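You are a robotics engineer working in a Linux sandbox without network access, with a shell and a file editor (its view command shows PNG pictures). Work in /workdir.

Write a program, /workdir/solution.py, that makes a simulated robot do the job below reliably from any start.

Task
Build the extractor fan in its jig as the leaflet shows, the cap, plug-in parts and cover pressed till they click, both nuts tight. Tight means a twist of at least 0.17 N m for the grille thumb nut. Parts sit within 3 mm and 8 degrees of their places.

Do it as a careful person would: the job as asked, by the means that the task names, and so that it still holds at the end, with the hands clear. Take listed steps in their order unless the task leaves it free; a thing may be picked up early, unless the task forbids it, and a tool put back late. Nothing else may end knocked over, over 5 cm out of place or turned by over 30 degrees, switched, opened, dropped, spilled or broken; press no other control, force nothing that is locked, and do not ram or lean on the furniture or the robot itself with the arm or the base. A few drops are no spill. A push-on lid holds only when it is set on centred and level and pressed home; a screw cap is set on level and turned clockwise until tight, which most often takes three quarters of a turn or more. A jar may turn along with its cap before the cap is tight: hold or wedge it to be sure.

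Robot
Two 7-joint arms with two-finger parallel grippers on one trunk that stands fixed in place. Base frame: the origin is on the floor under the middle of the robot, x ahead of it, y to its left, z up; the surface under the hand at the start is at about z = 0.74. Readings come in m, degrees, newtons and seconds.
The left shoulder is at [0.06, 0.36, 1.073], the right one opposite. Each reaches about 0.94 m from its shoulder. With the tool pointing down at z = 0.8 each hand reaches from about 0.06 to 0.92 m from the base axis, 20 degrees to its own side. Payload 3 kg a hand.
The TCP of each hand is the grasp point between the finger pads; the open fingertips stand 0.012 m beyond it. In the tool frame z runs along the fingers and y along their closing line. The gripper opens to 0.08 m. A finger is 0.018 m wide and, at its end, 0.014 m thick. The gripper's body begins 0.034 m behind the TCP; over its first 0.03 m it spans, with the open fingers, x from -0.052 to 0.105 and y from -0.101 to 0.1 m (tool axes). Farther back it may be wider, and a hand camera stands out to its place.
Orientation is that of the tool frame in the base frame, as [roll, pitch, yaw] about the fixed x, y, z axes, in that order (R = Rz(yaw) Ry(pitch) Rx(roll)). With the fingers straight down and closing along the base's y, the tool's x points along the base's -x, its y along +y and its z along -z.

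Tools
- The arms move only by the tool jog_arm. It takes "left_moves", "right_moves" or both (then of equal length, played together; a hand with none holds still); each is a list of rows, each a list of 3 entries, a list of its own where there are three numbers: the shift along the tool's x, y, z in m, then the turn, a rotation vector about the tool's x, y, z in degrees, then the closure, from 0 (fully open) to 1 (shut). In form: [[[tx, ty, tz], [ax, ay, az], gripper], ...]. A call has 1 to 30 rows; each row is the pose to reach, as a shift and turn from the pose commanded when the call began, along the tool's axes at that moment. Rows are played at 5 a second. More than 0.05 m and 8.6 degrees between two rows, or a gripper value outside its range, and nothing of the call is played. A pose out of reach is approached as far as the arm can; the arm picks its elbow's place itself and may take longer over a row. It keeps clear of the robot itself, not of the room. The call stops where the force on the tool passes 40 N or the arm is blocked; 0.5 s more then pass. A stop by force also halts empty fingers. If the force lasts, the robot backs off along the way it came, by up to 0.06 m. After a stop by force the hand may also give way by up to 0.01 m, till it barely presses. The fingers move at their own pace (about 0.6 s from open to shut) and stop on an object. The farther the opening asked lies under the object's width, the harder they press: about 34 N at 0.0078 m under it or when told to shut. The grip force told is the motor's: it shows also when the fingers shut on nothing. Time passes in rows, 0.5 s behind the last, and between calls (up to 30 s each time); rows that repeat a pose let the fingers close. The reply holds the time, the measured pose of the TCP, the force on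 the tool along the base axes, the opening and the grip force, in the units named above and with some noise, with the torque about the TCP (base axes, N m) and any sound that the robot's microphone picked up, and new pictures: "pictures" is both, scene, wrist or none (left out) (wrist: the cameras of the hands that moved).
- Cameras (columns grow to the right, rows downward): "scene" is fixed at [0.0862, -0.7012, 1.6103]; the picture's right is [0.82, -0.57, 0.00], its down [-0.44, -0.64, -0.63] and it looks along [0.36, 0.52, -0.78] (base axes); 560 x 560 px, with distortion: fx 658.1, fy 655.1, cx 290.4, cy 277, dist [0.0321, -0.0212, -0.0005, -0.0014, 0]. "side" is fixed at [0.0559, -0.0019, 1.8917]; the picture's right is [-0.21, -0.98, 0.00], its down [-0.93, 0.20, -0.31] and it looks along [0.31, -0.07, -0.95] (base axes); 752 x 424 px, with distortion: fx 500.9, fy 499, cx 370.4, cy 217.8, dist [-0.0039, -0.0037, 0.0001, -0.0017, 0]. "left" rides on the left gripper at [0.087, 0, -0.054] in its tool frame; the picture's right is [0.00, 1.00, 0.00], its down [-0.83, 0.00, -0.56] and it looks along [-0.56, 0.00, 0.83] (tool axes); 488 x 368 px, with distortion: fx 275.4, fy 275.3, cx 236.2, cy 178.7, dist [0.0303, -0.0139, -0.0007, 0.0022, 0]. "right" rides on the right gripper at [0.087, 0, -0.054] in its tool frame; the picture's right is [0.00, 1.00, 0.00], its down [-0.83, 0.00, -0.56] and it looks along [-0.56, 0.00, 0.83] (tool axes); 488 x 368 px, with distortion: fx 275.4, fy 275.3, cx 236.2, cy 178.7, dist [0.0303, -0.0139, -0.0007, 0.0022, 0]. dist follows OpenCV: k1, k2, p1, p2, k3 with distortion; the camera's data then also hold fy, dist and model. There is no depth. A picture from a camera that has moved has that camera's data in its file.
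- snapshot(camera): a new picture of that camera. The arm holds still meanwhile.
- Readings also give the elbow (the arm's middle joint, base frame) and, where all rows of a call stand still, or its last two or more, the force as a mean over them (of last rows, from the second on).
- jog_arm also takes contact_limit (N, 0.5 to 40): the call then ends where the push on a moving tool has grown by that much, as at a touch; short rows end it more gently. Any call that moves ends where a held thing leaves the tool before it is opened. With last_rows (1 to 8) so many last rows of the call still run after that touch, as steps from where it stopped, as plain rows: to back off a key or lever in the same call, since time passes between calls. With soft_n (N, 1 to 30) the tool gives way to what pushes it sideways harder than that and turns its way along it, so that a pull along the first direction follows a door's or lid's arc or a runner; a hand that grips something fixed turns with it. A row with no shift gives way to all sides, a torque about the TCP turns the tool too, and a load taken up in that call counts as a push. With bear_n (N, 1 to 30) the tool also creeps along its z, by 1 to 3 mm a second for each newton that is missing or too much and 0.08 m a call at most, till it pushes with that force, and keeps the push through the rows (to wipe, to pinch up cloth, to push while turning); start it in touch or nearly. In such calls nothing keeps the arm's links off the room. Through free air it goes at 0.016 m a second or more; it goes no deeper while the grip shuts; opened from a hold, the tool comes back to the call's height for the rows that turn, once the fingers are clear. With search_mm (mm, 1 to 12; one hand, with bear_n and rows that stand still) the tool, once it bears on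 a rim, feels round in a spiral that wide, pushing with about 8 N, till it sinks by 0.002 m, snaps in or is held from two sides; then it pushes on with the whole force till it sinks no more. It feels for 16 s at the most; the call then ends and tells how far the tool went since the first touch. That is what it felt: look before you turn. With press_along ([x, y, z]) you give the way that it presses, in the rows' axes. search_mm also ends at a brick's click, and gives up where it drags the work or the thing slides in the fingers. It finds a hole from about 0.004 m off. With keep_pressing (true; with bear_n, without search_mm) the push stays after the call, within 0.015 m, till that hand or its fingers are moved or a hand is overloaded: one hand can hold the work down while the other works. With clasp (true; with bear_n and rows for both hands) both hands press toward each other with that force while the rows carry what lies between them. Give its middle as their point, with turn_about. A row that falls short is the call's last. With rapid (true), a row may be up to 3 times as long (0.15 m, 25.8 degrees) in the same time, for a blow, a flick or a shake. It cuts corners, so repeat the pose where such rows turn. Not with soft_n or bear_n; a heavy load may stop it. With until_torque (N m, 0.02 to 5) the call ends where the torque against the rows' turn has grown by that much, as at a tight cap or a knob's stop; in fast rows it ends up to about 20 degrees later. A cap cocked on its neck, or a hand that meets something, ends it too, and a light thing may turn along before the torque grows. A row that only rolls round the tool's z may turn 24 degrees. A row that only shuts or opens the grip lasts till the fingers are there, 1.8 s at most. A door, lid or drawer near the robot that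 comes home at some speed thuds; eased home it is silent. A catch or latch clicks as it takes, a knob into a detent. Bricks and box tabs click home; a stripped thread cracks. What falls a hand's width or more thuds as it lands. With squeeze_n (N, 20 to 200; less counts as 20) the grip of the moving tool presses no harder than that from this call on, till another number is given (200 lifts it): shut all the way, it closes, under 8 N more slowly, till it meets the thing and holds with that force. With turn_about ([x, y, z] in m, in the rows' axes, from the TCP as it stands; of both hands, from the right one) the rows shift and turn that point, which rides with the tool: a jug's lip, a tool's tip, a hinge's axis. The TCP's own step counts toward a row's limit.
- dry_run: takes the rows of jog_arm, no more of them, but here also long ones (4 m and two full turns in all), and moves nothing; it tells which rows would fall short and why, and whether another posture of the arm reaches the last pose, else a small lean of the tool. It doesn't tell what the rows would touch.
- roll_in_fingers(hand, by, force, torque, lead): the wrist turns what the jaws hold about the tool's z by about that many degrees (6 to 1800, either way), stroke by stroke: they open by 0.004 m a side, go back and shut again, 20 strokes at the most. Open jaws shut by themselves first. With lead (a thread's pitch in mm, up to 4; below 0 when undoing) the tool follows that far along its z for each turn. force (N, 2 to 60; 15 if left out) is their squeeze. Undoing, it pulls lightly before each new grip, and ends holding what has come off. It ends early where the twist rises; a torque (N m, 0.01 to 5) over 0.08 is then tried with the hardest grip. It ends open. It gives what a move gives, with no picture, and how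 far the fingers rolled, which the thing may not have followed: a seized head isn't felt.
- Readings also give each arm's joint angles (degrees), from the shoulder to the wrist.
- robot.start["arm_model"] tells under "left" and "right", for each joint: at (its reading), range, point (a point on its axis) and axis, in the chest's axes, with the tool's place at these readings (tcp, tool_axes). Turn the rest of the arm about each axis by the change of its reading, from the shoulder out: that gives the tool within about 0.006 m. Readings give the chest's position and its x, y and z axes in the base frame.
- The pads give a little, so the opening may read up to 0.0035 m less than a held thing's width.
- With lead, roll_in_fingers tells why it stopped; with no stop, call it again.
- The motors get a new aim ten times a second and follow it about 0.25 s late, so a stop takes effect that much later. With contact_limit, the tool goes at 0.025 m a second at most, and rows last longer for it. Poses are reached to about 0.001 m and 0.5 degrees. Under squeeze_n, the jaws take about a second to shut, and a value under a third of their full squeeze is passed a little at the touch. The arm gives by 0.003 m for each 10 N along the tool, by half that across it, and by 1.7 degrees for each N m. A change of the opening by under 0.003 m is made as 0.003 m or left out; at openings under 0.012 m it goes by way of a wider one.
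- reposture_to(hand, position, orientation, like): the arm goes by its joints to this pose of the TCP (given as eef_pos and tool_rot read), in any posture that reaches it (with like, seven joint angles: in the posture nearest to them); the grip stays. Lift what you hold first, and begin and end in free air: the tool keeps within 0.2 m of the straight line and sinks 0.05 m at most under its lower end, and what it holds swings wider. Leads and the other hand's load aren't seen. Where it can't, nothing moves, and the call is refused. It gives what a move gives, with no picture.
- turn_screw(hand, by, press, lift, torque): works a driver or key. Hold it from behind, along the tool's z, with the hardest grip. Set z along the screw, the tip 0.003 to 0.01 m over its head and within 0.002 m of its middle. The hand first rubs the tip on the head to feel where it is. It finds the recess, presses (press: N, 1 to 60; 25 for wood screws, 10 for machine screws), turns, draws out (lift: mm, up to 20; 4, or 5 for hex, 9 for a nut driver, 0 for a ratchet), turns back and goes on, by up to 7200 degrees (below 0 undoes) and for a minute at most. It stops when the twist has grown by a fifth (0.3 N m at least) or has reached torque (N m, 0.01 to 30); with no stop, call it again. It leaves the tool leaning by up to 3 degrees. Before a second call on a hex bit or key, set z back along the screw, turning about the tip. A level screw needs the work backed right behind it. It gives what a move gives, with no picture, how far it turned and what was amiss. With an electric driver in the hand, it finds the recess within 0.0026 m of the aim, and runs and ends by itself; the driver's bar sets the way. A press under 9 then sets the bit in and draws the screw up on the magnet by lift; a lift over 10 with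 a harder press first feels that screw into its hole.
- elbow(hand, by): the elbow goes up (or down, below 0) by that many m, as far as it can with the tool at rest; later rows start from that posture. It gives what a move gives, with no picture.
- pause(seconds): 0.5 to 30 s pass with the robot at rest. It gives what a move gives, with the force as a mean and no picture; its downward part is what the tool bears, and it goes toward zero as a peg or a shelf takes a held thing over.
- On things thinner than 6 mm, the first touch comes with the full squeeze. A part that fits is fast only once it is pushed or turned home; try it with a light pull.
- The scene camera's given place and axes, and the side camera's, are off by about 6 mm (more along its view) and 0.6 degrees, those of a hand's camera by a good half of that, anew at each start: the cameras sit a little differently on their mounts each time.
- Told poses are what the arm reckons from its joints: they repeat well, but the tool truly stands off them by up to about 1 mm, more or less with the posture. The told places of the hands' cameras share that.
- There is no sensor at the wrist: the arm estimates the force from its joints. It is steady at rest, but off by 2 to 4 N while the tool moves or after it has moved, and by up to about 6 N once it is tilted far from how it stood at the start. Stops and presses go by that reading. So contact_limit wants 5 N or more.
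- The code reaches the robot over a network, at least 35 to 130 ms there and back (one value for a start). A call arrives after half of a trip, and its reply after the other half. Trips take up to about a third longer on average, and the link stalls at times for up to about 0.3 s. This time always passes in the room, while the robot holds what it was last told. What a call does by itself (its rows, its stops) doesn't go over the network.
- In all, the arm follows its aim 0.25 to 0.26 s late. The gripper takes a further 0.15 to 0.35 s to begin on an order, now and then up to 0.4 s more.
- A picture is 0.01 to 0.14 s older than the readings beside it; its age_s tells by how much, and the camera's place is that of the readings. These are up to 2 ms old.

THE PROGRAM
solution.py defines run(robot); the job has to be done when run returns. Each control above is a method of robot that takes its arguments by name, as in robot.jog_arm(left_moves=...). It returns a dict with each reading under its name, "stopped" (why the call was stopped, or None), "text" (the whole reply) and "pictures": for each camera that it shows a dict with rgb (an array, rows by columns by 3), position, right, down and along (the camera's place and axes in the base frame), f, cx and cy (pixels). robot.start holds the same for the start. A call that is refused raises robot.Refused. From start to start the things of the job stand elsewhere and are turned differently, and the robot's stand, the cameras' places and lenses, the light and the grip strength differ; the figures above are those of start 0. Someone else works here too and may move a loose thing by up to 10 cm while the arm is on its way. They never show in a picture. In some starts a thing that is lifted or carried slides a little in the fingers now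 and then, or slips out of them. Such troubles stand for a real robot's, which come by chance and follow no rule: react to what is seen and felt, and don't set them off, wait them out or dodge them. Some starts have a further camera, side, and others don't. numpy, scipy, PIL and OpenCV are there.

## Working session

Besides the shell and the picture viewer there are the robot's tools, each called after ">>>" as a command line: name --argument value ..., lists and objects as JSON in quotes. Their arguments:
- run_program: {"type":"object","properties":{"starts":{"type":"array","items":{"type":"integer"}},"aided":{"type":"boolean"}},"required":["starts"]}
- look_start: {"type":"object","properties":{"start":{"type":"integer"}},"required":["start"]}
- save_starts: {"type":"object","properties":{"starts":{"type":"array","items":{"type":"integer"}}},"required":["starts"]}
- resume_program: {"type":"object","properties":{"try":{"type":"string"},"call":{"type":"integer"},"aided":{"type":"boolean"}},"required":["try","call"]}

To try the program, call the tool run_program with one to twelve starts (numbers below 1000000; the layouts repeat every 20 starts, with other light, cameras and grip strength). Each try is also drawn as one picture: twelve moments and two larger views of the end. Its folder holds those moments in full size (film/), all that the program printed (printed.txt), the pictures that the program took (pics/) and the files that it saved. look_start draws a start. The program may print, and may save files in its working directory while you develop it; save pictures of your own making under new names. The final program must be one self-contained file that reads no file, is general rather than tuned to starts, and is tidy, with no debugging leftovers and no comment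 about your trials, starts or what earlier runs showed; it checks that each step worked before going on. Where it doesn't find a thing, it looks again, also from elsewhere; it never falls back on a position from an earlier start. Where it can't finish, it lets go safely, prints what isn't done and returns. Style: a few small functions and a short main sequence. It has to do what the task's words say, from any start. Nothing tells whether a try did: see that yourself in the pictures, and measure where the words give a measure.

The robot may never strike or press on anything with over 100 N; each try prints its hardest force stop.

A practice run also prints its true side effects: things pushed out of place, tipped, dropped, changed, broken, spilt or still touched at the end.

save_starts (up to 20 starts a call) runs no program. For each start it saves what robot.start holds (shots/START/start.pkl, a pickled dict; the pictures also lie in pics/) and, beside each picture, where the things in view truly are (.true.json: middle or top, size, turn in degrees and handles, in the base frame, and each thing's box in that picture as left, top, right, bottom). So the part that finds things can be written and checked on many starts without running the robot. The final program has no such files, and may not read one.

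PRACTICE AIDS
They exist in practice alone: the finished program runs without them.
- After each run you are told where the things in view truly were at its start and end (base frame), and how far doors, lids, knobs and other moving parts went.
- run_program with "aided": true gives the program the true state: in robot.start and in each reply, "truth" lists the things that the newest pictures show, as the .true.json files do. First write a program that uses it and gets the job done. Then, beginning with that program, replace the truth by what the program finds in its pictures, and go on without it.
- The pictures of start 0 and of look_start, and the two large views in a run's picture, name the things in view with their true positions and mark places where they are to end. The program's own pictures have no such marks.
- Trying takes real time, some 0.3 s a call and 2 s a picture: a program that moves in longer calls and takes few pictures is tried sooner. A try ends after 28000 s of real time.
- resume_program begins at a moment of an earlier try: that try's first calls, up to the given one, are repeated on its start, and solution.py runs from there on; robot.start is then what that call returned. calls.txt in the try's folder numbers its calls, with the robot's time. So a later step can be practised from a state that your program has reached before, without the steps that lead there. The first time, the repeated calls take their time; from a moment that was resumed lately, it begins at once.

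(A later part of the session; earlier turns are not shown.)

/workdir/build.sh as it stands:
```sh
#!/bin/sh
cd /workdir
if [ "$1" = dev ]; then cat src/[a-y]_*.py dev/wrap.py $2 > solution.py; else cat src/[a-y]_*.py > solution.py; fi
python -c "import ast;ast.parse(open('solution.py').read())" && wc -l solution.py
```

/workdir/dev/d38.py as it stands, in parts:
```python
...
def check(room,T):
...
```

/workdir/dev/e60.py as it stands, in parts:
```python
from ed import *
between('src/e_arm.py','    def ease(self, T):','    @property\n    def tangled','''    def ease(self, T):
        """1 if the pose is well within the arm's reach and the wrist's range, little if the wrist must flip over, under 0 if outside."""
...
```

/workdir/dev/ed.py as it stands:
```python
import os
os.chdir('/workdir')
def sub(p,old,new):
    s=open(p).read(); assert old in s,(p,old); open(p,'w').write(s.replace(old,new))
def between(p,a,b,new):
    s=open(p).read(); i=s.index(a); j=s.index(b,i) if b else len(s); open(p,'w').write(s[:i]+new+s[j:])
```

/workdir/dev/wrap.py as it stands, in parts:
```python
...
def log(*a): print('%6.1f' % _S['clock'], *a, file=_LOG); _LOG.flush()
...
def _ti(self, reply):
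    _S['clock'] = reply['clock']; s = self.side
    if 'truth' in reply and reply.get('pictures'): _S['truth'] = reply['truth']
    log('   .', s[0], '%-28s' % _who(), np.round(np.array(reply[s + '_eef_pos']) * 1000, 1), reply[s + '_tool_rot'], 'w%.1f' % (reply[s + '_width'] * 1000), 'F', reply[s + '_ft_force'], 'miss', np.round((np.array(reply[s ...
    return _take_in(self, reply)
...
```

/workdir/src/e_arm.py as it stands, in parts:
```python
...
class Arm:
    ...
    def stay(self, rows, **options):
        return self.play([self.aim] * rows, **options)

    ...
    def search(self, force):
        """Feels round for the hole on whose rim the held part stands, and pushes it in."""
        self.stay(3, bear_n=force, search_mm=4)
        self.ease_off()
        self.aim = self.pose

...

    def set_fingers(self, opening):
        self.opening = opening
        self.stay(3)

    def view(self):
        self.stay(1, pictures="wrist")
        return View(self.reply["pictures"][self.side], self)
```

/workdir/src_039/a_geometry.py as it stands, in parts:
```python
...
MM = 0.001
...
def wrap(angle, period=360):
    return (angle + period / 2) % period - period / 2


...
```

```bash
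cd /workdir/dev && cat > e61.py <<'EOF'
from ed import *
sub('src/e_arm.py','''    def set_fingers(self, opening):
        self.opening = opening
        self.stay(3)
''','''    def set_fingers(self, opening):
        """Waits until the fingers, which may begin late, are at that opening or press on something."""
        self.opening = opening
        for _ in range(3):
            self.stay(3)
            if abs(self.width - opening) < 2 * MM or self.width > opening and self.reply[f"{self.side}_finger_force"] > 15:
                break
''')
sub('dev/wrap.py',"""'w%.1f' % (reply[s + '_width'] * 1000), 'F',""","""'w%.1f' % (reply[s + '_width'] * 1000), 'g%.0f' % reply[s + '_finger_force'], 'F',""")
EOF
python e61.py && cd .. && ./build.sh dev; cat > dev/check.py <<'EOF'
# check.py RUN: short digest of the logs
import sys,glob,re
for f in sorted(glob.glob('/workdir/runs/%s_start*/log.txt'%sys.argv[1])):
    L=open(f).read().split('\n'); out=[]
    for i,l in enumerate(L):
        if 'leant on' in l: out.append('LEANT@'+l.split()[0])
        if re.search(r'HOME (shaft cap|damp|timer|terminal|wiring).*False',l): out.append('NOCLICK@'+l.strip())
        if 'CRASH' in l: out.append('CRASH')
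        if 'search<set_in' in l and 'ease_off' not in l: out.append('search@'+l.split()[0])
        if ' shove<' in l and 'ease_off' not in l: out.append('shove@'+l.split()[0])
        if 'set_fingers' in l and 'set_fingers' in L[i-1] and l.split()[3]==L[i-1].split()[3]: out.append('wait@'+l.split()[0])
    T=[l for l in L if 'tighten' in l]
    print(f.split('/')[-2],'tighten calls',len(T),'ok',sum('torque asked for' in l for l in T),*out)
EOF
python dev/check.py 040
```

```text
1515 solution.py
040_start191 tighten calls 6 ok 2 search@335.9 search@493.3 search@605.9
040_start192 tighten calls 0 ok 0 search@197.1 shove@219.4 search@633.4
040_start193 tighten calls 6 ok 2 search@292.1 search@438.7 search@544.7 search@762.8
040_start194 tighten calls 6 ok 2 search@204.8 search@351.4 search@470.3 search@542.2 search@588.0 search@1059.2
040_start195 tighten calls 0 ok 0
040_start196 tighten calls 6 ok 2 search@346.1 search@426.9 search@565.9
040_start197 tighten calls 6 ok 2 search@336.7 search@441.4 search@504.7
040_start198 tighten calls 9 ok 2 search@326.2 search@392.4 search@650.8
040_start199 tighten calls 6 ok 2 search@190.9 search@297.6 search@359.7 search@539.5 search@775.0 search@1039.0
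040_start200 tighten calls 6 ok 2 search@188.7 search@429.3 search@554.0 search@627.5 search@676.5 search@838.0 search@1147.0
040_start201 tighten calls 6 ok 2 search@293.9 search@382.6 search@456.5
040_start202 tighten calls 6 ok 2 search@207.4 search@329.8 search@434.4 search@547.8
```

>>> run_program --starts '[203,204,205,206,207,208,209,210,211,212,213,214]' --aided false

```text
start 203: the program ran to its end; ended at 1392 s after 586 calls; force stops 0; side effects: none; picture: runs/041_start203/film.png
truly, at the start (base frame, m): fan motor middle [0.321, -0.015, 0.775], turned 95.0 degrees; fan impeller middle [0.294, 0.433, 0.753], turned 19.0 degrees; capacitor middle [0.557, -0.041, 0.753], turned 53.0 degrees; grille spacer middle [0.302, 0.088, 0.755], turned 26.0 degrees; grille spacer middle [0.274, 0.041, 0.755], turned 104.0 degrees; fan grille middle [0.53, 0.386, 0.749], turned -99.0 degrees; shaft cap middle [0.586, 0.188, 0.747], turned 42.0 degrees; timer module middle [0.374, -0.177, 0.748], turned 136.0 degrees; damp sensor middle [0.431, -0.243, 0.748], turned 73.0 degrees; terminal block middle [0.512, -0.056, 0.747], turned 61.0 degrees; wiring cover middle [0.483, -0.152, 0.756], turned -98.0 degrees; grille thumb nut middle [0.394, -0.084, 0.747], turned 98.0 degrees; grille thumb nut middle [0.62, 0.019, 0.747], turned 100.0 degrees; fan housing middle [0.445, 0.1, 0.807], turned -90.0 degrees; extractor fan leaflet middle [0.757, -0.003, 0.873], turned -88.0 degrees
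truly, at the end (base frame, m): fan motor middle [0.446, 0.125, 0.797], turned 100.0 degrees; fan impeller middle [0.447, 0.124, 0.81], turned -45.0 degrees; capacitor middle [0.458, 0.03, 0.826], turned 68.0 degrees; grille spacer middle [0.494, 0.075, 0.828], turned 115.0 degrees; grille spacer middle [0.398, 0.174, 0.828], turned 164.0 degrees; fan grille middle [0.446, 0.125, 0.852], turned -91.0 degrees; shaft cap middle [0.446, 0.125, 0.83], turned 5.0 degrees; timer module middle [0.399, 0.031, 0.825], turned 88.0 degrees; damp sensor middle [0.428, 0.031, 0.825], turned 88.0 degrees; wiring cover middle [0.444, 0.031, 0.829], turned -91.0 degrees; grille thumb nut middle [0.397, 0.174, 0.855], turned 33.0 degrees; grille thumb nut middle [0.494, 0.075, 0.855], turned 88.0 degrees
Trying again: the timer module is not where it was.

start 204: the program ran to its end; ended at 1490 s after 653 calls; force stops 0; side effects: none; picture: runs/041_start204/film.png
truly, at the start (base frame, m): fan motor middle [0.48, 0.142, 0.775], turned 40.0 degrees; fan impeller middle [0.472, 0.285, 0.753], turned 157.0 degrees; capacitor middle [0.778, -0.139, 0.753], turned 149.0 degrees; grille spacer middle [0.62, -0.18, 0.755], turned -180.0 degrees; grille spacer middle [0.522, -0.053, 0.755], turned -108.0 degrees; fan grille middle [0.548, 0.494, 0.749], turned -114.0 degrees; shaft cap middle [0.623, 0.289, 0.747], turned -159.0 degrees; timer module middle [0.46, -0.107, 0.748], turned 26.0 degrees; damp sensor middle [0.722, -0.172, 0.748], turned -60.0 degrees; terminal block middle [0.653, -0.218, 0.747], turned -10.0 degrees; wiring cover middle [0.64, -0.094, 0.756], turned -40.0 degrees; grille thumb nut middle [0.739, -0.077, 0.747], turned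 -10.0 degrees; grille thumb nut middle [0.459, -0.044, 0.747], turned 29.0 degrees; fan housing middle [0.645, 0.1, 0.807], turned -90.0 degrees
truly, at the end (base frame, m): fan motor middle [0.645, 0.125, 0.797], turned 42.0 degrees; fan impeller middle [0.645, 0.125, 0.81], turned 138.0 degrees; capacitor middle [0.66, 0.031, 0.826], turned 165.0 degrees; grille spacer middle [0.596, 0.173, 0.828], turned -149.0 degrees; grille spacer middle [0.694, 0.076, 0.828], turned 146.0 degrees; fan grille middle [0.645, 0.125, 0.852], turned -90.0 degrees; shaft cap middle [0.645, 0.125, 0.83], turned -84.0 degrees; timer module middle [0.601, 0.031, 0.825], turned -91.0 degrees; damp sensor middle [0.63, 0.031, 0.825], turned 0.0 degrees; terminal block middle [0.691, 0.031, 0.825], turned 90.0 degrees; wiring cover middle [0.646, 0.031, 0.829], turned -90.0 degrees; grille thumb nut middle [0.694, 0.076, 0.855], turned -20.0 degrees; grille thumb nut middle [0.596, 0.174, 0.855], turned 48.0 degrees
Trying again: the timer module slipped out of the fingers.
Trying again: the spacer slipped out of the fingers.
Trying again: the spacer slipped out of the fingers.

start 205: the program ran to its end; ended at 1547 s after 689 calls; force stops 0; side effects: none; picture: runs/041_start205/film.png
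truly, at the start (base frame, m): fan motor middle [0.347, 0.196, 0.775], turned 166.0 degrees; fan impeller middle [0.543, 0.338, 0.753], turned -30.0 degrees; capacitor middle [0.335, -0.047, 0.753], turned -106.0 degrees; grille spacer middle [0.513, -0.201, 0.755], turned -70.0 degrees; grille spacer middle [0.662, -0.031, 0.755], turned 10.0 degrees; fan grille middle [0.715, 0.358, 0.749], turned 10.0 degrees; shaft cap middle [0.484, 0.244, 0.747], turned 167.0 degrees; timer module middle [0.363, 0.025, 0.748], turned 13.0 degrees; damp sensor middle [0.404, -0.364, 0.748], turned 58.0 degrees; terminal block middle [0.56, -0.258, 0.747], turned 83.0 degrees; wiring cover middle [0.513, -0.379, 0.756], turned 168.0 degrees; grille thumb nut middle [0.367, -0.096, 0.747], turned -145.0 degrees; grille thumb nut middle [0.44, -0.14, 0.747], turned 137.0 degrees; fan housing middle [0.495, 0.05, 0.807], turned -90.0 degrees
truly, at the end (base frame, m): fan motor middle [0.495, 0.075, 0.797], turned 166.0 degrees; fan impeller middle [0.496, 0.075, 0.81], turned -57.0 degrees; capacitor middle [0.508, -0.019, 0.826], turned -92.0 degrees; grille spacer middle [0.447, 0.124, 0.828], turned -42.0 degrees; grille spacer middle [0.544, 0.025, 0.828], turned 69.0 degrees; fan grille middle [0.496, 0.075, 0.852], turned -90.0 degrees; shaft cap middle [0.495, 0.075, 0.83], turned -134.0 degrees; timer module middle [0.449, -0.019, 0.825], turned 90.0 degrees; damp sensor middle [0.478, -0.019, 0.825], turned 89.0 degrees; terminal block middle [0.539, -0.02, 0.825], turned 90.0 degrees; wiring cover middle [0.494, -0.019, 0.829], turned -90.0 degrees; grille thumb nut middle [0.544, 0.025, 0.855], turned -151.0 degrees; grille thumb nut middle [0.446, 0.124, 0.855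], turned 158.0 degrees
Trying again: the motor slipped out of the fingers.
Trying again: the terminal block slipped out of the fingers.
Trying again: the thumb nut is not where it was.

start 206: the program ran to its end; ended at 1307 s after 560 calls; force stops 0; side effects: none; picture: runs/041_start206/film.png
truly, at the start (base frame, m): fan motor middle [0.493, 0.297, 0.775], turned -128.0 degrees; fan impeller middle [0.653, 0.394, 0.753], turned -7.0 degrees; capacitor middle [0.743, 0.029, 0.753], turned 154.0 degrees; grille spacer middle [0.467, 0.101, 0.755], turned 128.0 degrees; grille spacer middle [0.381, -0.234, 0.755], turned -85.0 degrees; fan grille middle [0.711, 0.191, 0.749], turned 97.0 degrees; shaft cap middle [0.416, 0.097, 0.747], turned -91.0 degrees; timer module middle [0.572, -0.356, 0.748], turned 3.0 degrees; damp sensor middle [0.524, 0.192, 0.748], turned 89.0 degrees; terminal block middle [0.447, -0.075, 0.747], turned 61.0 degrees; wiring cover middle [0.787, -0.307, 0.756], turned 8.0 degrees; grille thumb nut middle [0.725, -0.157, 0.747], turned 144.0 degrees; grille thumb nut middle [0.44, -0.415, 0.747], turned -140.0 degrees; fan housing middle [0.595, 0.0, 0.807], turned -90.0 degrees
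truly, at the end (base frame, m): fan motor middle [0.595, 0.025, 0.797], turned -147.0 degrees; fan impeller middle [0.595, 0.024, 0.81], turned -45.0 degrees; grille spacer middle [0.644, -0.024, 0.828], turned 96.0 degrees; grille spacer middle [0.547, 0.075, 0.828], turned -55.0 degrees; fan grille middle [0.595, 0.025, 0.852], turned 90.0 degrees; shaft cap middle [0.595, 0.025, 0.83], turned -106.0 degrees; damp sensor middle [0.578, -0.069, 0.825], turned -1.0 degrees; terminal block middle [0.639, -0.069, 0.825], turned -90.0 degrees; wiring cover middle [0.594, -0.069, 0.829], turned 89.0 degrees; grille thumb nut middle [0.644, -0.024, 0.855], turned 117.0 degrees; grille thumb nut middle [0.546, 0.074, 0.855], turned -105.0 degrees

start 207: the program ran to its end; ended at 1771 s after 836 calls; force stops 0; side effects: none; picture: runs/041_start207/film.png
truly, at the start (base frame, m): fan motor middle [0.277, -0.027, 0.775], turned -48.0 degrees; fan impeller middle [0.344, 0.371, 0.753], turned -151.0 degrees; capacitor middle [0.302, -0.339, 0.753], turned -113.0 degrees; grille spacer middle [0.351, -0.059, 0.755], turned -90.0 degrees; grille spacer middle [0.347, -0.165, 0.755], turned 38.0 degrees; fan grille middle [0.509, 0.313, 0.749], turned -88.0 degrees; shaft cap middle [0.289, 0.203, 0.747], turned -171.0 degrees; timer module middle [0.315, 0.053, 0.748], turned -45.0 degrees; damp sensor middle [0.583, -0.392, 0.748], turned -20.0 degrees; terminal block middle [0.393, -0.155, 0.747], turned 10.0 degrees; wiring cover middle [0.588, -0.152, 0.756], turned 64.0 degrees; grille thumb nut middle [0.314, -0.234, 0.747], turned 48.0 degrees; grille thumb nut middle [0.516, -0.281, 0.747], turned -37.0 degrees; extractor fan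 leaflet middle [0.762, 0.131, 0.873], turned -95.0 degrees; fan housing middle [0.495, 0.05, 0.807], turned -90.0 degrees
truly, at the end (base frame, m): fan motor middle [0.496, 0.076, 0.797], turned -14.0 degrees; fan impeller middle [0.495, 0.076, 0.81], turned -178.0 degrees; capacitor middle [0.51, -0.019, 0.826], turned -82.0 degrees; grille spacer middle [0.545, 0.027, 0.828], turned -45.0 degrees; grille spacer middle [0.447, 0.124, 0.828], turned 68.0 degrees; fan grille middle [0.496, 0.075, 0.852], turned -90.0 degrees; shaft cap middle [0.496, 0.076, 0.83], turned -180.0 degrees; timer module middle [0.451, -0.019, 0.825], turned -89.0 degrees; terminal block middle [0.541, -0.019, 0.825], turned -90.0 degrees; wiring cover middle [0.496, -0.019, 0.829], turned 90.0 degrees; grille thumb nut middle [0.446, 0.124, 0.855], turned 141.0 degrees; grille thumb nut middle [0.545, 0.026, 0.855], turned -18.0 degrees
Trying again: the hand met something on its way to the damp sensor.
Trying again: the timer module is not where it was.
Trying again: the thumb nut slipped out of the fingers.
Trying again: the thumb nut is not where it was.
Trying again: the thumb nut is not where it was.
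Trying again: the hand met something on its way to the thumb nut.

start 208: the program ran to its end; ended at 1308 s after 541 calls; force stops 0; side effects: none; picture: runs/041_start208/film.png
truly, at the start (base frame, m): fan motor middle [0.545, 0.227, 0.775], turned 18.0 degrees; fan impeller middle [0.325, 0.222, 0.753], turned 45.0 degrees; capacitor middle [0.511, -0.156, 0.753], turned -58.0 degrees; grille spacer middle [0.36, -0.332, 0.755], turned 58.0 degrees; grille spacer middle [0.329, 0.015, 0.755], turned 17.0 degrees; fan grille middle [0.412, 0.409, 0.749], turned -2.0 degrees; shaft cap middle [0.456, 0.22, 0.747], turned -117.0 degrees; timer module middle [0.509, -0.344, 0.748], turned -157.0 degrees; damp sensor middle [0.304, -0.261, 0.748], turned -169.0 degrees; terminal block middle [0.339, 0.104, 0.747], turned 137.0 degrees; wiring cover middle [0.63, -0.031, 0.756], turned 11.0 degrees; grille thumb nut middle [0.299, -0.023, 0.747], turned 173.0 degrees; grille thumb nut middle [0.326, -0.082, 0.747], turned 164.0 degrees; fan housing middle [0.495, 0.05, 0.807], turned -90.0 degrees; extractor fan leaflet middle [0.811, 0.079, 0.873], turned -82.0 degrees
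truly, at the end (base frame, m): fan motor middle [0.495, 0.075, 0.797], turned -42.0 degrees; fan impeller middle [0.496, 0.075, 0.81], turned 44.0 degrees; capacitor middle [0.508, -0.019, 0.826], turned -119.0 degrees; grille spacer middle [0.447, 0.125, 0.828], turned 89.0 degrees; grille spacer middle [0.543, 0.025, 0.828], turned 78.0 degrees; fan grille middle [0.495, 0.075, 0.852], turned -91.0 degrees; shaft cap middle [0.495, 0.075, 0.83], turned -132.0 degrees; timer module middle [0.449, -0.019, 0.825], turned -91.0 degrees; damp sensor middle [0.478, -0.019, 0.825], turned -91.0 degrees; terminal block middle [0.539, -0.02, 0.825], turned 90.0 degrees; wiring cover middle [0.494, -0.019, 0.829], turned 90.0 degrees; grille thumb nut middle [0.447, 0.124, 0.855], turned 173.0 degrees; grille thumb nut middle [0.544, 0.025, 0.855], turned 167.0 degrees

start 209: the program ran to its end; ended at 1978 s after 912 calls; force stops 0; side effects: none; picture: runs/041_start209/film.png
truly, at the start (base frame, m): fan motor middle [0.397, 0.22, 0.775], turned 67.0 degrees; fan impeller middle [0.452, 0.118, 0.753], turned 171.0 degrees; capacitor middle [0.569, -0.192, 0.753], turned 17.0 degrees; grille spacer middle [0.569, -0.283, 0.755], turned 48.0 degrees; grille spacer middle [0.507, -0.382, 0.755], turned -70.0 degrees; fan grille middle [0.524, 0.314, 0.749], turned -48.0 degrees; shaft cap middle [0.726, -0.096, 0.747], turned 61.0 degrees; timer module middle [0.786, -0.413, 0.748], turned -169.0 degrees; damp sensor middle [0.711, -0.317, 0.748], turned -140.0 degrees; terminal block middle [0.42, 0.004, 0.747], turned -25.0 degrees; wiring cover middle [0.517, -0.267, 0.756], turned -4.0 degrees; grille thumb nut middle [0.463, -0.166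, 0.747], turned 121.0 degrees; grille thumb nut middle [0.429, -0.351, 0.747], turned -158.0 degrees; fan housing middle [0.595, -0.05, 0.807], turned -90.0 degrees
truly, at the end (base frame, m): fan motor middle [0.596, -0.025, 0.797], turned 34.0 degrees; fan impeller middle [0.596, -0.025, 0.81], turned 133.0 degrees; capacitor middle [0.608, -0.119, 0.826], turned 16.0 degrees; grille spacer middle [0.644, -0.075, 0.828], turned 62.0 degrees; grille spacer middle [0.547, 0.025, 0.828], turned -25.0 degrees; fan grille middle [0.596, -0.026, 0.852], turned -90.0 degrees; shaft cap middle [0.596, -0.025, 0.83], turned 60.0 degrees; timer module middle [0.549, -0.119, 0.825], turned -90.0 degrees; damp sensor middle [0.578, -0.119, 0.825], turned 90.0 degrees; wiring cover middle [0.594, -0.119, 0.829], turned 89.0 degrees; grille thumb nut middle [0.644, -0.075, 0.855], turned 140.0 degrees; grille thumb nut middle [0.547, 0.024, 0.855], turned -114.0 degrees
Trying again: the impeller is not where it was.
Trying again: the terminal block slipped out of the fingers.
Trying again: the wiring cover slipped out of the fingers.
Trying again: the wiring cover slipped out of the fingers.
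Trying again: the wiring cover slipped out of the fingers.
Trying again: the grille slipped out of the fingers.
Trying again: the thumb nut slipped out of the fingers.

start 210: the program ran to its end; ended at 1750 s after 888 calls; force stops 1, the hardest at 49 N; side effects: none; picture: runs/041_start210/film.png
truly, at the start (base frame, m): fan motor middle [0.519, 0.264, 0.775], turned -55.0 degrees; fan impeller middle [0.408, 0.188, 0.753], turned 135.0 degrees; capacitor middle [0.392, 0.048, 0.753], turned -86.0 degrees; grille spacer middle [0.726, -0.359, 0.755], turned 109.0 degrees; grille spacer middle [0.419, -0.346, 0.755], turned 43.0 degrees; fan grille middle [0.703, 0.303, 0.749], turned 46.0 degrees; shaft cap middle [0.354, 0.069, 0.747], turned 73.0 degrees; timer module middle [0.48, -0.182, 0.748], turned 38.0 degrees; damp sensor middle [0.355, -0.231, 0.748], turned 26.0 degrees; terminal block middle [0.482, -0.374, 0.747], turned 9.0 degrees; wiring cover middle [0.564, -0.239, 0.756], turned 176.0 degrees; grille thumb nut middle [0.396, -0.275, 0.747], turned 30.0 degrees; grille thumb nut middle [0.665, -0.096, 0.747], turned 10.0 degrees; fan housing middle [0.545, 0.0, 0.807], turned -90.0 degrees
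truly, at the end (base frame, m): fan motor middle [0.546, 0.021, 0.811], turned -66.0 degrees; fan impeller middle [0.545, 0.013, 0.822], turned 144.0 degrees; capacitor middle [0.559, -0.07, 0.826], turned -86.0 degrees; grille spacer middle [0.595, -0.025, 0.828], turned 138.0 degrees; grille spacer middle [0.496, 0.073, 0.828], turned 88.0 degrees; fan grille middle [0.546, 0.024, 0.856], turned 90.0 degrees; shaft cap middle [0.545, 0.002, 0.838], turned 91.0 degrees; timer module middle [0.501, -0.069, 0.825], turned 89.0 degrees; damp sensor middle [0.53, -0.069, 0.825], turned 0.0 degrees; terminal block middle [0.591, -0.069, 0.825], turned 90.0 degrees; wiring cover middle [0.546, -0.069, 0.829], turned 90.0 degrees; grille thumb nut middle [0.396, -0.275, 0.747], turned 30.0 degrees; grille thumb nut middle [0.665, -0.096, 0.747], turned 10.0 degrees
Trying again: the motor is not where it was.
Trying again: the shaft cap stands 8 mm too high.
Trying again: the grille stands 4 mm too high.
Trying again: the grille stands 4 mm too high.
Trying again: the grille stands 4 mm too high.
Trying again: the grille stands 4 mm too high.
Trying again: the grille stands 4 mm too high.
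Trying again: the grille stands 4 mm too high.
Trying again: the grille stands 4 mm too high.
Trying again: the grille stands 4 mm too high.
Trying again: the grille stands 4 mm too high.
Trying again: the grille stands 4 mm too high.
Stopped: the grille stands 4 mm too high. Not fitted: thumb nut, thumb nut.

start 211: the program ran to its end; ended at 1552 s after 635 calls; force stops 0; side effects: none; picture: runs/041_start211/film.png
truly, at the start (base frame, m): fan motor middle [0.499, 0.196, 0.775], turned -89.0 degrees; fan impeller middle [0.32, -0.01, 0.753], turned -121.0 degrees; capacitor middle [0.4, -0.4, 0.753], turned 100.0 degrees; grille spacer middle [0.591, -0.239, 0.755], turned -58.0 degrees; grille spacer middle [0.362, -0.328, 0.755], turned 68.0 degrees; fan grille middle [0.357, 0.256, 0.749], turned -96.0 degrees; shaft cap middle [0.489, 0.336, 0.747], turned 68.0 degrees; timer module middle [0.427, -0.209, 0.748], turned 40.0 degrees; damp sensor middle [0.47, -0.138, 0.748], turned -20.0 degrees; terminal block middle [0.594, -0.149, 0.747], turned 73.0 degrees; wiring cover middle [0.613, -0.385, 0.756], turned -99.0 degrees; grille thumb nut middle [0.37, -0.136, 0.747], turned 129.0 degrees; grille thumb nut middle [0.527, -0.19, 0.747], turned 59.0 degrees; fan housing middle [0.495, 0.0, 0.807], turned -90.0 degrees; extractor fan leaflet middle [0.787, -0.071, 0.873], turned -92.0 degrees
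truly, at the end (base frame, m): fan motor middle [0.496, 0.026, 0.797], turned -144.0 degrees; fan impeller middle [0.496, 0.025, 0.81], turned -104.0 degrees; capacitor middle [0.51, -0.069, 0.826], turned 145.0 degrees; grille spacer middle [0.544, -0.023, 0.828], turned -48.0 degrees; grille spacer middle [0.447, 0.074, 0.828], turned 90.0 degrees; fan grille middle [0.496, 0.026, 0.852], turned -90.0 degrees; shaft cap middle [0.496, 0.026, 0.83], turned 43.0 degrees; timer module middle [0.451, -0.069, 0.825], turned 90.0 degrees; terminal block middle [0.541, -0.069, 0.825], turned 91.0 degrees; wiring cover middle [0.496, -0.069, 0.829], turned -90.0 degrees; grille thumb nut middle [0.446, 0.074, 0.855], turned 102.0 degrees; grille thumb nut middle [0.545, -0.024, 0.855], turned -122.0 degrees
Trying again: the terminal block slipped out of the fingers.
Trying again: the terminal block slipped out of the fingers.
Trying again: the terminal block slipped out of the fingers.

start 212: the program ran to its end; ended at 1338 s after 591 calls; force stops 0; side effects: none; picture: runs/041_start212/film.png
truly, at the start (base frame, m): fan motor middle [0.457, 0.115, 0.775], turned 130.0 degrees; fan impeller middle [0.454, 0.273, 0.753], turned -109.0 degrees; capacitor middle [0.357, -0.262, 0.753], turned -64.0 degrees; grille spacer middle [0.478, -0.303, 0.755], turned -93.0 degrees; grille spacer middle [0.633, -0.45, 0.755], turned 99.0 degrees; fan grille middle [0.619, 0.243, 0.749], turned 172.0 degrees; shaft cap middle [0.671, -0.018, 0.747], turned -52.0 degrees; timer module middle [0.397, -0.019, 0.748], turned 92.0 degrees; damp sensor middle [0.415, -0.234, 0.748], turned -139.0 degrees; terminal block middle [0.479, -0.238, 0.747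], turned 53.0 degrees; wiring cover middle [0.724, -0.268, 0.756], turned -88.0 degrees; grille thumb nut middle [0.552, -0.217, 0.747], turned 116.0 degrees; grille thumb nut middle [0.436, -0.385, 0.747], turned 30.0 degrees; fan housing middle [0.545, -0.05, 0.807], turned -90.0 degrees; extractor fan leaflet middle [0.822, 0.045, 0.873], turned -91.0 degrees
truly, at the end (base frame, m): fan motor middle [0.546, -0.025, 0.797], turned 160.0 degrees; fan impeller middle [0.545, -0.026, 0.81], turned -137.0 degrees; capacitor middle [0.56, -0.119, 0.826], turned -49.0 degrees; grille spacer middle [0.594, -0.073, 0.828], turned -79.0 degrees; grille spacer middle [0.497, 0.024, 0.828], turned 143.0 degrees; fan grille middle [0.545, -0.024, 0.852], turned 90.0 degrees; shaft cap middle [0.546, -0.025, 0.83], turned -68.0 degrees; timer module middle [0.501, -0.119, 0.825], turned 89.0 degrees; damp sensor middle [0.53, -0.119, 0.825], turned -180.0 degrees; terminal block middle [0.591, -0.119, 0.825], turned 90.0 degrees; wiring cover middle [0.546, -0.119, 0.829], turned -90.0 degrees; grille thumb nut middle [0.595, -0.074, 0.855], turned 107.0 degrees; grille thumb nut middle [0.496, 0.024, 0.855], turned 61.0 degrees

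start 213: the program ran to its end; ended at 1298 s after 550 calls; force stops 0; side effects: none; picture: runs/041_start213/film.png
truly, at the start (base frame, m): fan motor middle [0.548, 0.112, 0.775], turned 54.0 degrees; fan impeller middle [0.421, 0.385, 0.753], turned -145.0 degrees; capacitor middle [0.309, -0.387, 0.753], turned -130.0 degrees; grille spacer middle [0.403, -0.31, 0.755], turned -169.0 degrees; grille spacer middle [0.311, -0.073, 0.755], turned -144.0 degrees; fan grille middle [0.584, 0.301, 0.749], turned -161.0 degrees; shaft cap middle [0.516, 0.193, 0.747], turned -154.0 degrees; timer module middle [0.609, -0.299, 0.748], turned -5.0 degrees; damp sensor middle [0.602, -0.216, 0.748], turned 53.0 degrees; terminal block middle [0.424, -0.221, 0.747], turned -118.0 degrees; wiring cover middle [0.416, -0.39, 0.756], turned -63.0 degrees; grille thumb nut middle [0.557, -0.316, 0.747], turned -4.0 degrees; grille thumb nut middle [0.613, -0.153, 0.747], turned 76.0 degrees; fan housing middle [0.495, -0.05, 0.807], turned -90.0 degrees; extractor fan leaflet middle [0.768, -0.118, 0.873], turned -92.0 degrees
truly, at the end (base frame, m): fan motor middle [0.496, -0.026, 0.797], turned -8.0 degrees; fan impeller middle [0.495, -0.026, 0.81], turned 169.0 degrees; capacitor middle [0.509, -0.119, 0.826], turned -101.0 degrees; grille spacer middle [0.446, 0.024, 0.828], turned -154.0 degrees; grille spacer middle [0.544, -0.074, 0.828], turned -99.0 degrees; fan grille middle [0.495, -0.025, 0.852], turned 90.0 degrees; shaft cap middle [0.496, -0.026, 0.83], turned -171.0 degrees; timer module middle [0.45, -0.119, 0.825], turned 89.0 degrees; damp sensor middle [0.479, -0.119, 0.825], turned -1.0 degrees; terminal block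 middle [0.54, -0.119, 0.825], turned -90.0 degrees; wiring cover middle [0.495, -0.119, 0.829], turned -91.0 degrees; grille thumb nut middle [0.544, -0.074, 0.855], turned 17.0 degrees; grille thumb nut middle [0.447, 0.024, 0.855], turned 74.0 degrees

start 214: the program ran to its end; ended at 1366 s after 585 calls; force stops 0; side effects: none; picture: runs/041_start214/film.png
truly, at the start (base frame, m): fan motor middle [0.372, 0.18, 0.775], turned 127.0 degrees; fan impeller middle [0.397, 0.35, 0.753], turned 102.0 degrees; capacitor middle [0.612, -0.147, 0.753], turned -6.0 degrees; grille spacer middle [0.75, -0.123, 0.755], turned -168.0 degrees; grille spacer middle [0.589, -0.256, 0.755], turned 162.0 degrees; fan grille middle [0.529, 0.279, 0.749], turned 2.0 degrees; shaft cap middle [0.4, 0.105, 0.747], turned 36.0 degrees; timer module middle [0.685, 0.015, 0.748], turned -67.0 degrees; damp sensor middle [0.743, 0.037, 0.748], turned -84.0 degrees; terminal block middle [0.537, -0.264, 0.747], turned -163.0 degrees; wiring cover middle [0.397, -0.316, 0.756], turned -36.0 degrees; grille thumb nut middle [0.53, -0.092, 0.747], turned 106.0 degrees; grille thumb nut middle [0.605, -0.104, 0.747], turned -120.0 degrees; fan housing middle [0.545, 0.05, 0.807], turned -90.0 degrees
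truly, at the end (base frame, m): fan motor middle [0.546, 0.075, 0.797], turned 113.0 degrees; fan impeller middle [0.546, 0.076, 0.81], turned 75.0 degrees; capacitor middle [0.56, -0.019, 0.826], turned 55.0 degrees; grille spacer middle [0.594, 0.027, 0.828], turned -90.0 degrees; grille spacer middle [0.496, 0.123, 0.828], turned -180.0 degrees; fan grille middle [0.545, 0.075, 0.852], turned -90.0 degrees; shaft cap middle [0.546, 0.075, 0.83], turned 21.0 degrees; timer module middle [0.501, -0.019, 0.825], turned 90.0 degrees; damp sensor middle [0.53, -0.019, 0.825], turned 0.0 degrees; terminal block middle [0.591, -0.018, 0.825], turned -89.0 degrees; wiring cover middle [0.546, -0.019, 0.829], turned 90.0 degrees
Trying again: the spacer slipped out of the fingers.
```

```bash
cd /workdir; python dev/check.py 041 | sed 's/search@[0-9.]* *//g'; sed -n '/PART motor/,/PART damp/p' runs/041_start210/log.txt | grep -E "set_in|press_home|HAND|HOME|PART|SETBACK|let_go|GRIP" | grep -v "route" | sed 's/ miss \[[^]]*\]//; s/ q \[[^]]*\]//; s/the force on the tool changed.*//' | cut -c1-190
```

```text
041_start203 tighten calls 6 ok 2 
041_start204 tighten calls 6 ok 2 
041_start205 tighten calls 6 ok 2 
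041_start206 tighten calls 6 ok 2 
041_start207 tighten calls 6 ok 2 
041_start208 tighten calls 7 ok 2 
041_start209 tighten calls 6 ok 2 
041_start210 tighten calls 0 ok 0 shove@356.7 shove@451.8 
041_start211 tighten calls 6 ok 2 
041_start212 tighten calls 6 ok 2 
041_start213 tighten calls 7 ok 2 
041_start214 tighten calls 6 ok 2 
 112.2 PART motor
 139.6 SETBACK Setback the motor is not where it was
 202.5 PART motor
 238.5 GRIP v039 motor [-0.12  0.4   0.  ] hit 0.55 
 244.1 HAND v040 motor housing [-0.06  0.18  0.    0.02] held [ 0.   -0.13  0.97  0.    0.    0.  ] hits 0.87 0.53 
 245.2    . r follow<go<set_in             [545.6  24.6 844.8] [179.8, -0.1, -179.4] w6.1 g26 F [1.6, -1.7, -3.1] 
 247.9    . r feel<set_in                  [545.3  24.6 822.3] [179.8, -0.1, -179.9] w6.1 g26 F [1.9, 0.4, -1.0] stopped in row 9 (right hand): 
 250.2    . r stay<bear<set_in             [545.2  24.8 822.2] [179.8, 0.0, 180.0] w6.1 g26 F [-2.6, -2.9, 10.4] 
 252.5    . r stay<ease_off<set_in         [545.2  24.8 822.3] [179.8, -0.1, -179.9] w6.1 g26 F [2.3, 0.6, -0.1] 
 253.9    . r stay<set_fingers<let_go      [545.2  24.8 822.3] [179.8, -0.1, -179.9] w13.9 g0 F [2.3, 0.4, 0.7] 
 255.2    . r follow<go<press_home         [544.8  24.1 856. ] [179.8, -0.1, -179.9] w13.9 g0 F [1.2, 0.6, -1.6] 
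 256.8    . r stay<set_fingers<press_home  [545.   24.2 856. ] [179.8, -0.1, -179.9] w0.0 g20 F [1.3, 0.5, -1.7] 
 257.7    . r follow<go<press_home         [545.7  25.  854. ] [179.8, -0.1, -179.9] w0.0 g21 F [1.6, -0.5, -0.8] 
 259.5    . r feel<press_home<press_home   [545.9  25.1 843.3] [180.0, 0.2, -179.9] w0.0 g20 F [1.3, -2.1, -0.8] stopped in row 5 (right hand): 
 261.8    . r stay<bear<press_home         [546.1  25.3 843.2] [179.9, 0.3, 180.0] w0.0 g21 F [-2.4, -6.0, 11.7] 
 264.0    . r stay<ease_off<press_home     [545.9  25.2 843.2] [180.0, 0.2, -179.9] w0.0 g21 F [1.4, -2.6, 1.5] 
 265.1    . r follow<go<press_home         [545.7  25.  863. ] [180.0, 0.2, -179.9] w0.0 g20 F [1.1, -1.7, -0.3] 
 265.1 HOME motor clicked False
 265.1 PART impeller
 275.6 GRIP v042 impeller [-0.11  0.27  0.  ] hit 0.56 
 280.4 HAND v043 impeller housing [ 0.41  0.42  0.   -0.07] held [0.   0.07 0.07 0.   0.   0.  ] hits 0.98 0.82 
 281.5    . r follow<go<set_in             [545.5  24.8 865.5] [180.0, 0.2, -179.9] w27.3 g26 F [0.2, -1.5, 0.9] 
 283.6    . r feel<set_in                  [546.   25.1 853.7] [180.0, 0.2, -179.9] w27.3 g26 F [1.5, -0.5, -1.4] stopped in row 7 (right hand): 
 285.8    . r stay<bear<set_in             [546.5  25.4 826.6] [180.0, 0.3, -179.9] w27.3 g26 F [-5.2, -5.9, 20.2] 
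 288.1    . r stay<bear<set_in             [546.9  25.  826.3] [179.8, 0.6, 180.0] w27.3 g26 F [-7.0, -7.8, 29.2] 
 290.3    . r stay<ease_off<set_in         [545.9  24.8 826.6] [180.0, 0.3, -179.9] w27.3 g26 F [2.2, -0.4, 1.3] 
 292.0    . r stay<set_fingers<let_go      [545.9  24.8 826.6] [180.0, 0.3, -179.9] w35.1 g0 F [2.3, -0.5, 1.7] 
 293.0    . r follow<go<press_home         [545.7  24.6 846.9] [180.0, 0.3, -179.9] w35.1 g0 F [1.8, 0.2, -2.4] 
 294.7    . r stay<set_fingers<press_home  [545.8  24.7 846.8] [180.0, 0.3, -179.9] w8.4 g0 F [1.9, 0.2, -2.4] 
 295.5    . r follow<go<press_home         [546.7  25.4 844.5] [180.0, 0.3, -179.9] w8.4 g0 F [0.8, -0.6, 0.7] 
 297.4    . r feel<press_home<press_home   [546.7  25.1 834.6] [180.0, 0.2, -179.9] w8.4 g0 F [1.0, -1.9, 1.9] stopped in row 5 (right hand): 
 299.7    . r stay<bear<press_home         [547.7  25.8 834.1] [179.9, -0.1, -179.9] w8.7 g0 F [-5.8, -7.4, 29.8] 
 301.9    . r stay<bear<press_home         [547.7  25.8 834.1] [179.9, -0.1, -179.9] w8.7 g0 F [-5.7, -7.4, 29.8] 
 304.2    . r stay<ease_off<press_home     [546.4  25.2 835.4] [179.8, -0.2, -179.9] w8.4 g0 F [1.6, -0.6, 1.0] 
 305.2    . r follow<go<press_home         [546.6  25.1 854. ] [179.8, -0.2, -179.9] w8.4 g0 F [0.9, -0.6, -1.3] 
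 305.2 HOME impeller clicked False
 305.2 PART shaft cap
 321.6 GRIP v045 shaft cap [-0.16 -0.02  0.  ] hit 0.45 
 326.2 HAND v046 shaft cap housing [-1.98 -0.35  0.    0.07] held [ 0.   -0.02  0.67  0.    0.    0.  ] hits 0.86 0.52 
 327.4    . l follow<go<set_in             [543.6  24.7 852.6] [179.8, -0.1, 179.8] w18.3 g26 F [0.4, 0.7, 2.8] 
 329.4    . l feel<set_in                  [543.8  24.7 839.1] [-179.8, 0.1, 179.8] w18.3 g26 F [-0.7, -0.3, 3.4] stopped in row 6 (left hand): 
 331.6    . l stay<bear<set_in             [544.6  24.3 837.9] [-179.7, 0.5, 179.8] w18.3 g26 F [-5.2, 5.4, 30.0] heard: snap
 333.9    . l stay<bear<set_in             [544.8  24.3 837.9] [-179.8, 0.5, 179.8] w18.3 g26 F [-4.8, 5.2, 29.9] 
 336.1    . l stay<ease_off<set_in         [543.1  24.9 839.2] [-179.8, 0.1, 179.8] w18.3 g26 F [1.8, -0.6, 1.2] 
 337.8    . l stay<set_fingers<let_go      [543.1  24.8 839.6] [-179.8, 0.1, 179.8] w26.1 g0 F [1.9, -1.2, 1.5] 
 338.9    . l follow<go<press_home         [543.8  25.1 862.5] [-179.7, 0.2, 179.8] w26.4 g0 F [0.6, 0.0, 1.9] 
 340.6    . l stay<set_fingers<press_home  [543.5  25.1 861.8] [-179.8, 0.2, 179.8] w0.0 g19 F [1.4, 0.4, 1.4] 
 341.4    . l follow<go<press_home         [543.7  24.6 861.4] [-179.7, 0.3, 179.8] w0.0 g18 F [0.1, 1.2, 4.7] 
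 342.7    . l feel<press_home<press_home   [543.8  24.  861. ] [-179.7, 0.2, -179.8] w0.0 g18 F [3.4, -1.9, 2.1] stopped in row 3 (left hand): 
 344.9    . l stay<bear<press_home         [545.1  21.  858.9] [-179.1, 0.4, 179.9] w0.0 g18 F [-2.8, -4.2, 29.0] 
 347.2    . l stay<bear<press_home         [545.3  20.1 858.3] [-178.9, 0.5, -180.0] w0.0 g19 F [-1.1, -6.9, 29.6] 
 349.4    . l stay<bear<press_home         [545.5  19.5 857.4] [-178.9, 0.6, 179.9] w0.0 g19 F [-1.4, -8.6, 28.8] 
 351.6    . l stay<bear<press_home         [545.6  18.6 857. ] [-178.9, 0.6, 179.9] w0.0 g19 F [-1.1, -9.4, 29.2] 
 356.7    . l shove<press_home<press_home  [544.9  18.9 856.6] [-178.9, 0.5, 179.8] w0.0 g18 F [-3.4, -8.1, 29.9] 
 359.0    . l stay<ease_off<press_home     [543.5  25.  861.5] [179.9, -0.1, -179.8] w0.0 g19 F [1.8, -0.9, 1.7] 
 360.6    . l follow<go<press_home         [544.   24.5 869.8] [179.8, -0.1, -179.8] w0.0 g18 F [1.8, -0.9, 1.5] 
 360.6 HOME shaft cap clicked True
 440.5    . l stay<set_fingers<press_home  [544.4  24.4 868.5] [-179.9, 0.1, 179.8] w0.0 g18 F [2.9, -2.3, 1.5] 
 441.3    . l follow<go<press_home         [544.6  24.5 859.3] [-179.9, 0.1, -179.9] w0.0 g19 F [2.2, -0.4, 0.9] 
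 442.5    . l feel<press_home<press_home   [544.8  24.3 858.6] [-179.9, 0.1, -179.8] w0.0 g19 F [1.3, 0.1, 1.4] stopped in row 3 (left hand): 
 444.5    . l stay<bear<press_home         [546.1  23.6 851.9] [-179.3, 0.3, -179.7] w0.0 g0 F [0.4, -0.4, 5.5] stopped in row 7 (left hand): the force on the tool passed its limit at 49 N (
 446.7    . l stay<bear<press_home         [546.6  23.1 851.8] [-179.5, 0.3, -179.8] w0.0 g0 F [-5.1, 2.4, 29.2] 
 451.8    . l shove<press_home<press_home  [546.9  22.1 851.7] [-179.3, 0.4, -179.8] w0.0 g0 F [-7.0, 2.8, 39.3] 
 454.1    . l stay<ease_off<press_home     [546.1  23.4 854.4] [-179.3, 0.2, -179.8] w0.0 g0 F [1.3, -1.4, 1.5] 
 454.9    . l follow<go<press_home         [543.5  25.  868.3] [-179.7, 0.0, 179.7] w0.0 g0 F [2.9, -0.1, 1.2] 
 454.9 HOME shaft cap clicked True
 454.9 PART damp sensor
```

View /workdir/runs/041_start214/film.png

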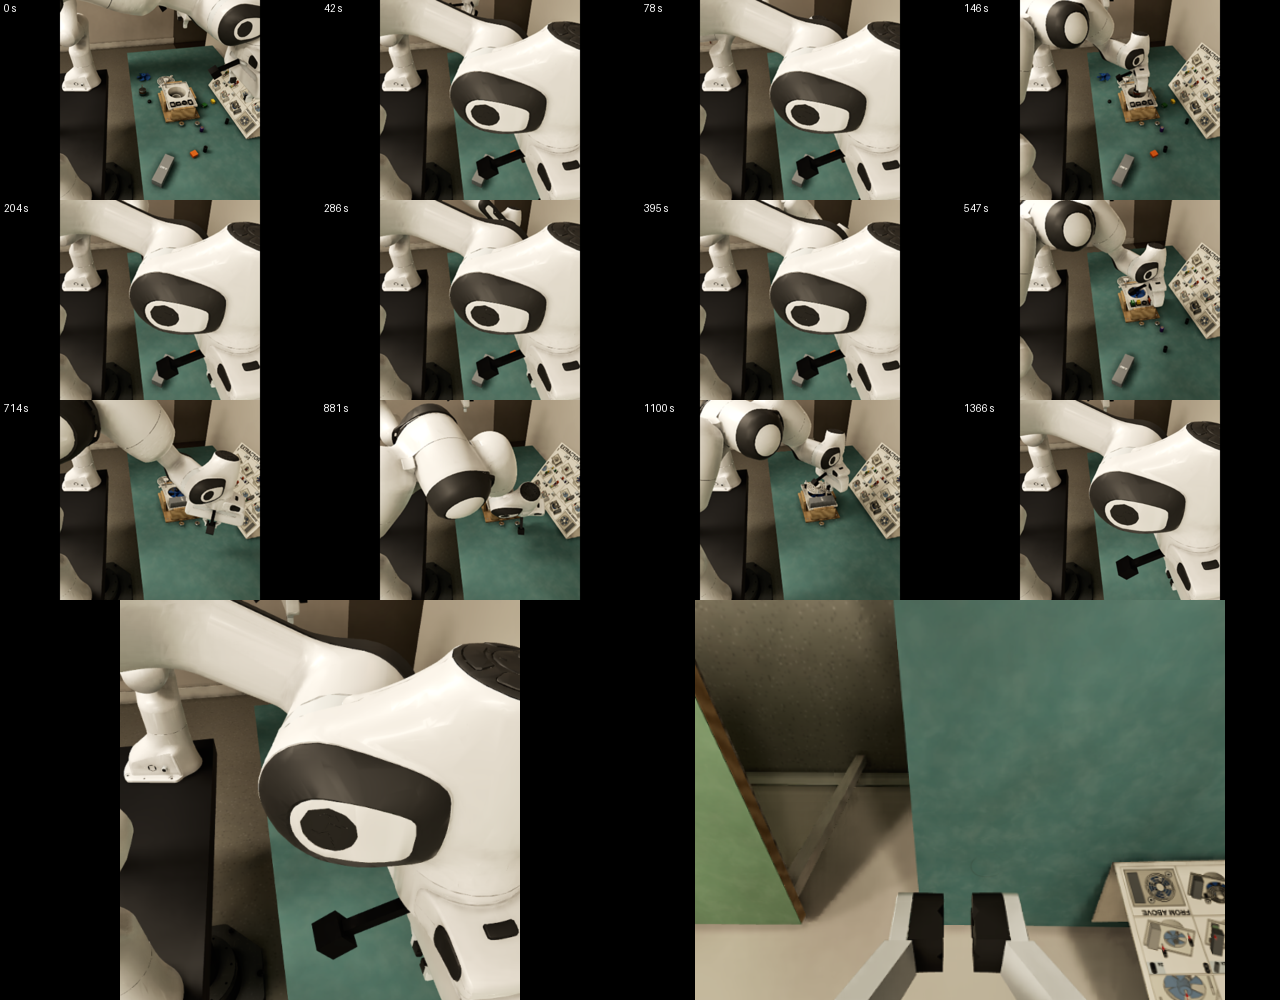

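```bash
cd /workdir && grep -E " (329\.|331\.|333\.|336\.|337\.|338\.|340\.)" runs/041_start210/calls.txt | cut -c1-220; grep -h -A3 "stay<ease_off<set_in" runs/041_start210/log.txt | sed -n 11,14p | cut -c1-220; cat > solution.py <<'EOF'
import numpy as np
def run(robot):
    def show(tag, r):
        print(tag, r['clock'], r['left_eef_pos'], r['left_width'], r['left_ft_force'], [(t['name'], t['centre'], t['tilt']) for t in r.get('truth', []) if t['name'] in ('fan motor', 'fan impeller', 'shaft cap')], [l for l in r['text'].split('\n') if l.startswith('heard')])
    g = 1 - 0.0263 / 0.08
    show('start', robot.snapshot(camera='left'))
    show('open', robot.jog_arm(left_moves=[[[0, 0, 0], [0, 0, 0], g]] * 3, pictures='wrist'))
    show('up', robot.jog_arm(left_moves=[[[0, 0, -0.0115], [0, 0, 0], g], [[0, 0, -0.023], [0, 0, 0], g]], pictures='wrist'))
EOF
```

```text
175 329.4 s jog_arm
176 331.6 s jog_arm
177 333.9 s jog_arm
178 336.1 s jog_arm
179 337.8 s jog_arm
180 338.9 s jog_arm
181 340.6 s jog_arm
 336.1    . l stay<ease_off<set_in         [543.1  24.9 839.2] [-179.8, 0.1, 179.8] w18.3 g26 F [1.8, -0.6, 1.2] miss [-0.6  0.1  0.1] q [ 37  27  -2 119   2  34  33] 
 337.8    . l stay<set_fingers<let_go      [543.1  24.8 839.6] [-179.8, 0.1, 179.8] w26.1 g0 F [1.9, -1.2, 1.5] miss [-0.6  0.   0.4] q [ 37  27  -2 119   2  34  33] 
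 338.9    . l follow<go<press_home         [543.8  25.1 862.5] [-179.7, 0.2, 179.8] w26.4 g0 F [0.6, 0.0, 1.9] miss [0.1 0.3 1.5] q [ 37  24  -2 119   2  36  33] 
 340.6    . l stay<set_fingers<press_home  [543.5  25.1 861.8] [-179.8, 0.2, 179.8] w0.0 g19 F [1.4, 0.4, 1.4] miss [-0.2  0.2  0.4] q [ 37  24  -2 119   2  36  33] 
```

>>> resume_program --try "041_start210" --call 178 --aided true

```text
start 210: the program crashed; ended at 336 s after 1 calls; force stops 0; side effects: fn nose is still touched; picture: runs/042_start210/film.png
truly, at the start (base frame, m): fan motor middle [0.519, 0.264, 0.775], turned -55.0 degrees; fan impeller middle [0.408, 0.188, 0.753], turned 135.0 degrees; capacitor middle [0.392, 0.048, 0.753], turned -86.0 degrees; grille spacer middle [0.726, -0.359, 0.755], turned 109.0 degrees; grille spacer middle [0.419, -0.346, 0.755], turned 43.0 degrees; fan grille middle [0.703, 0.303, 0.749], turned 46.0 degrees; shaft cap middle [0.354, 0.069, 0.747], turned 73.0 degrees; timer module middle [0.48, -0.182, 0.748], turned 38.0 degrees; damp sensor middle [0.355, -0.231, 0.748], turned 26.0 degrees; terminal block middle [0.482, -0.374, 0.747], turned 9.0 degrees; wiring cover middle [0.564, -0.239, 0.756], turned 176.0 degrees; grille thumb nut middle [0.396, -0.275, 0.747], turned 30.0 degrees; grille thumb nut middle [0.665, -0.096, 0.747], turned 10.0 degrees; fan housing middle [0.545, 0.0, 0.807], turned -90.0 degrees
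truly, at the end (base frame, m): fan motor middle [0.544, 0.025, 0.798], turned -74.0 degrees; fan impeller middle [0.544, 0.025, 0.811], turned 135.0 degrees; capacitor middle [0.392, 0.048, 0.753], turned -86.0 degrees; grille spacer middle [0.726, -0.359, 0.755], turned 109.0 degrees; grille spacer middle [0.419, -0.346, 0.755], turned 43.0 degrees; fan grille middle [0.703, 0.303, 0.749], turned 46.0 degrees; shaft cap middle [0.544, 0.025, 0.831], turned 88.0 degrees; timer module middle [0.48, -0.182, 0.748], turned 38.0 degrees; damp sensor middle [0.355, -0.231, 0.748], turned 26.0 degrees; terminal block middle [0.482, -0.374, 0.747], turned 9.0 degrees; wiring cover middle [0.564, -0.239, 0.756], turned 176.0 degrees; grille thumb nut middle [0.396, -0.275, 0.747], turned 30.0 degrees; grille thumb nut middle [0.665, -0.096, 0.747], turned 10.0 degrees; fan housing middle [0.545, 0.0, 0.807], turned -90.0 degrees; extractor fan leaflet middle [0.84, -0.054, 0.873], turned -81.0 degrees
Traceback (most recent call last):
  File "solution.py", line 6, in run
    show('start', robot.snapshot(camera='left'))
    ~~~~^^^^^^^^^^^^^^^^^^^^^^^^^^^^^^^^^^^^^^^^
  File "solution.py", line 4, in show
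    print(tag, r['clock'], r['left_eef_pos'], r['left_width'], r['left_ft_force'], [(t['name'], t['centre'], t['tilt']) for t in r.get('truth', []) if t['name'] in ('fan motor', 'fan impeller', 'shaft cap')], [l for l in r['text'].split('\n') if l.startswith('heard')])
               ~^^^^^^^^^
KeyError: 'clock'
```

```bash
cd /workdir && sed -i "s/    show('start', robot.snapshot(camera='left'))/    show('start', robot.jog_arm(left_moves=[[[0, 0, 0], [0, 0, 0], 1]], pictures='wrist')) if 0 else None/" solution.py && cat solution.py | tail -4
```

```text
    g = 1 - 0.0263 / 0.08
    show('start', robot.jog_arm(left_moves=[[[0, 0, 0], [0, 0, 0], 1]], pictures='wrist')) if 0 else None
    show('open', robot.jog_arm(left_moves=[[[0, 0, 0], [0, 0, 0], g]] * 3, pictures='wrist'))
    show('up', robot.jog_arm(left_moves=[[[0, 0, -0.0115], [0, 0, 0], g], [[0, 0, -0.023], [0, 0, 0], g]], pictures='wrist'))
```

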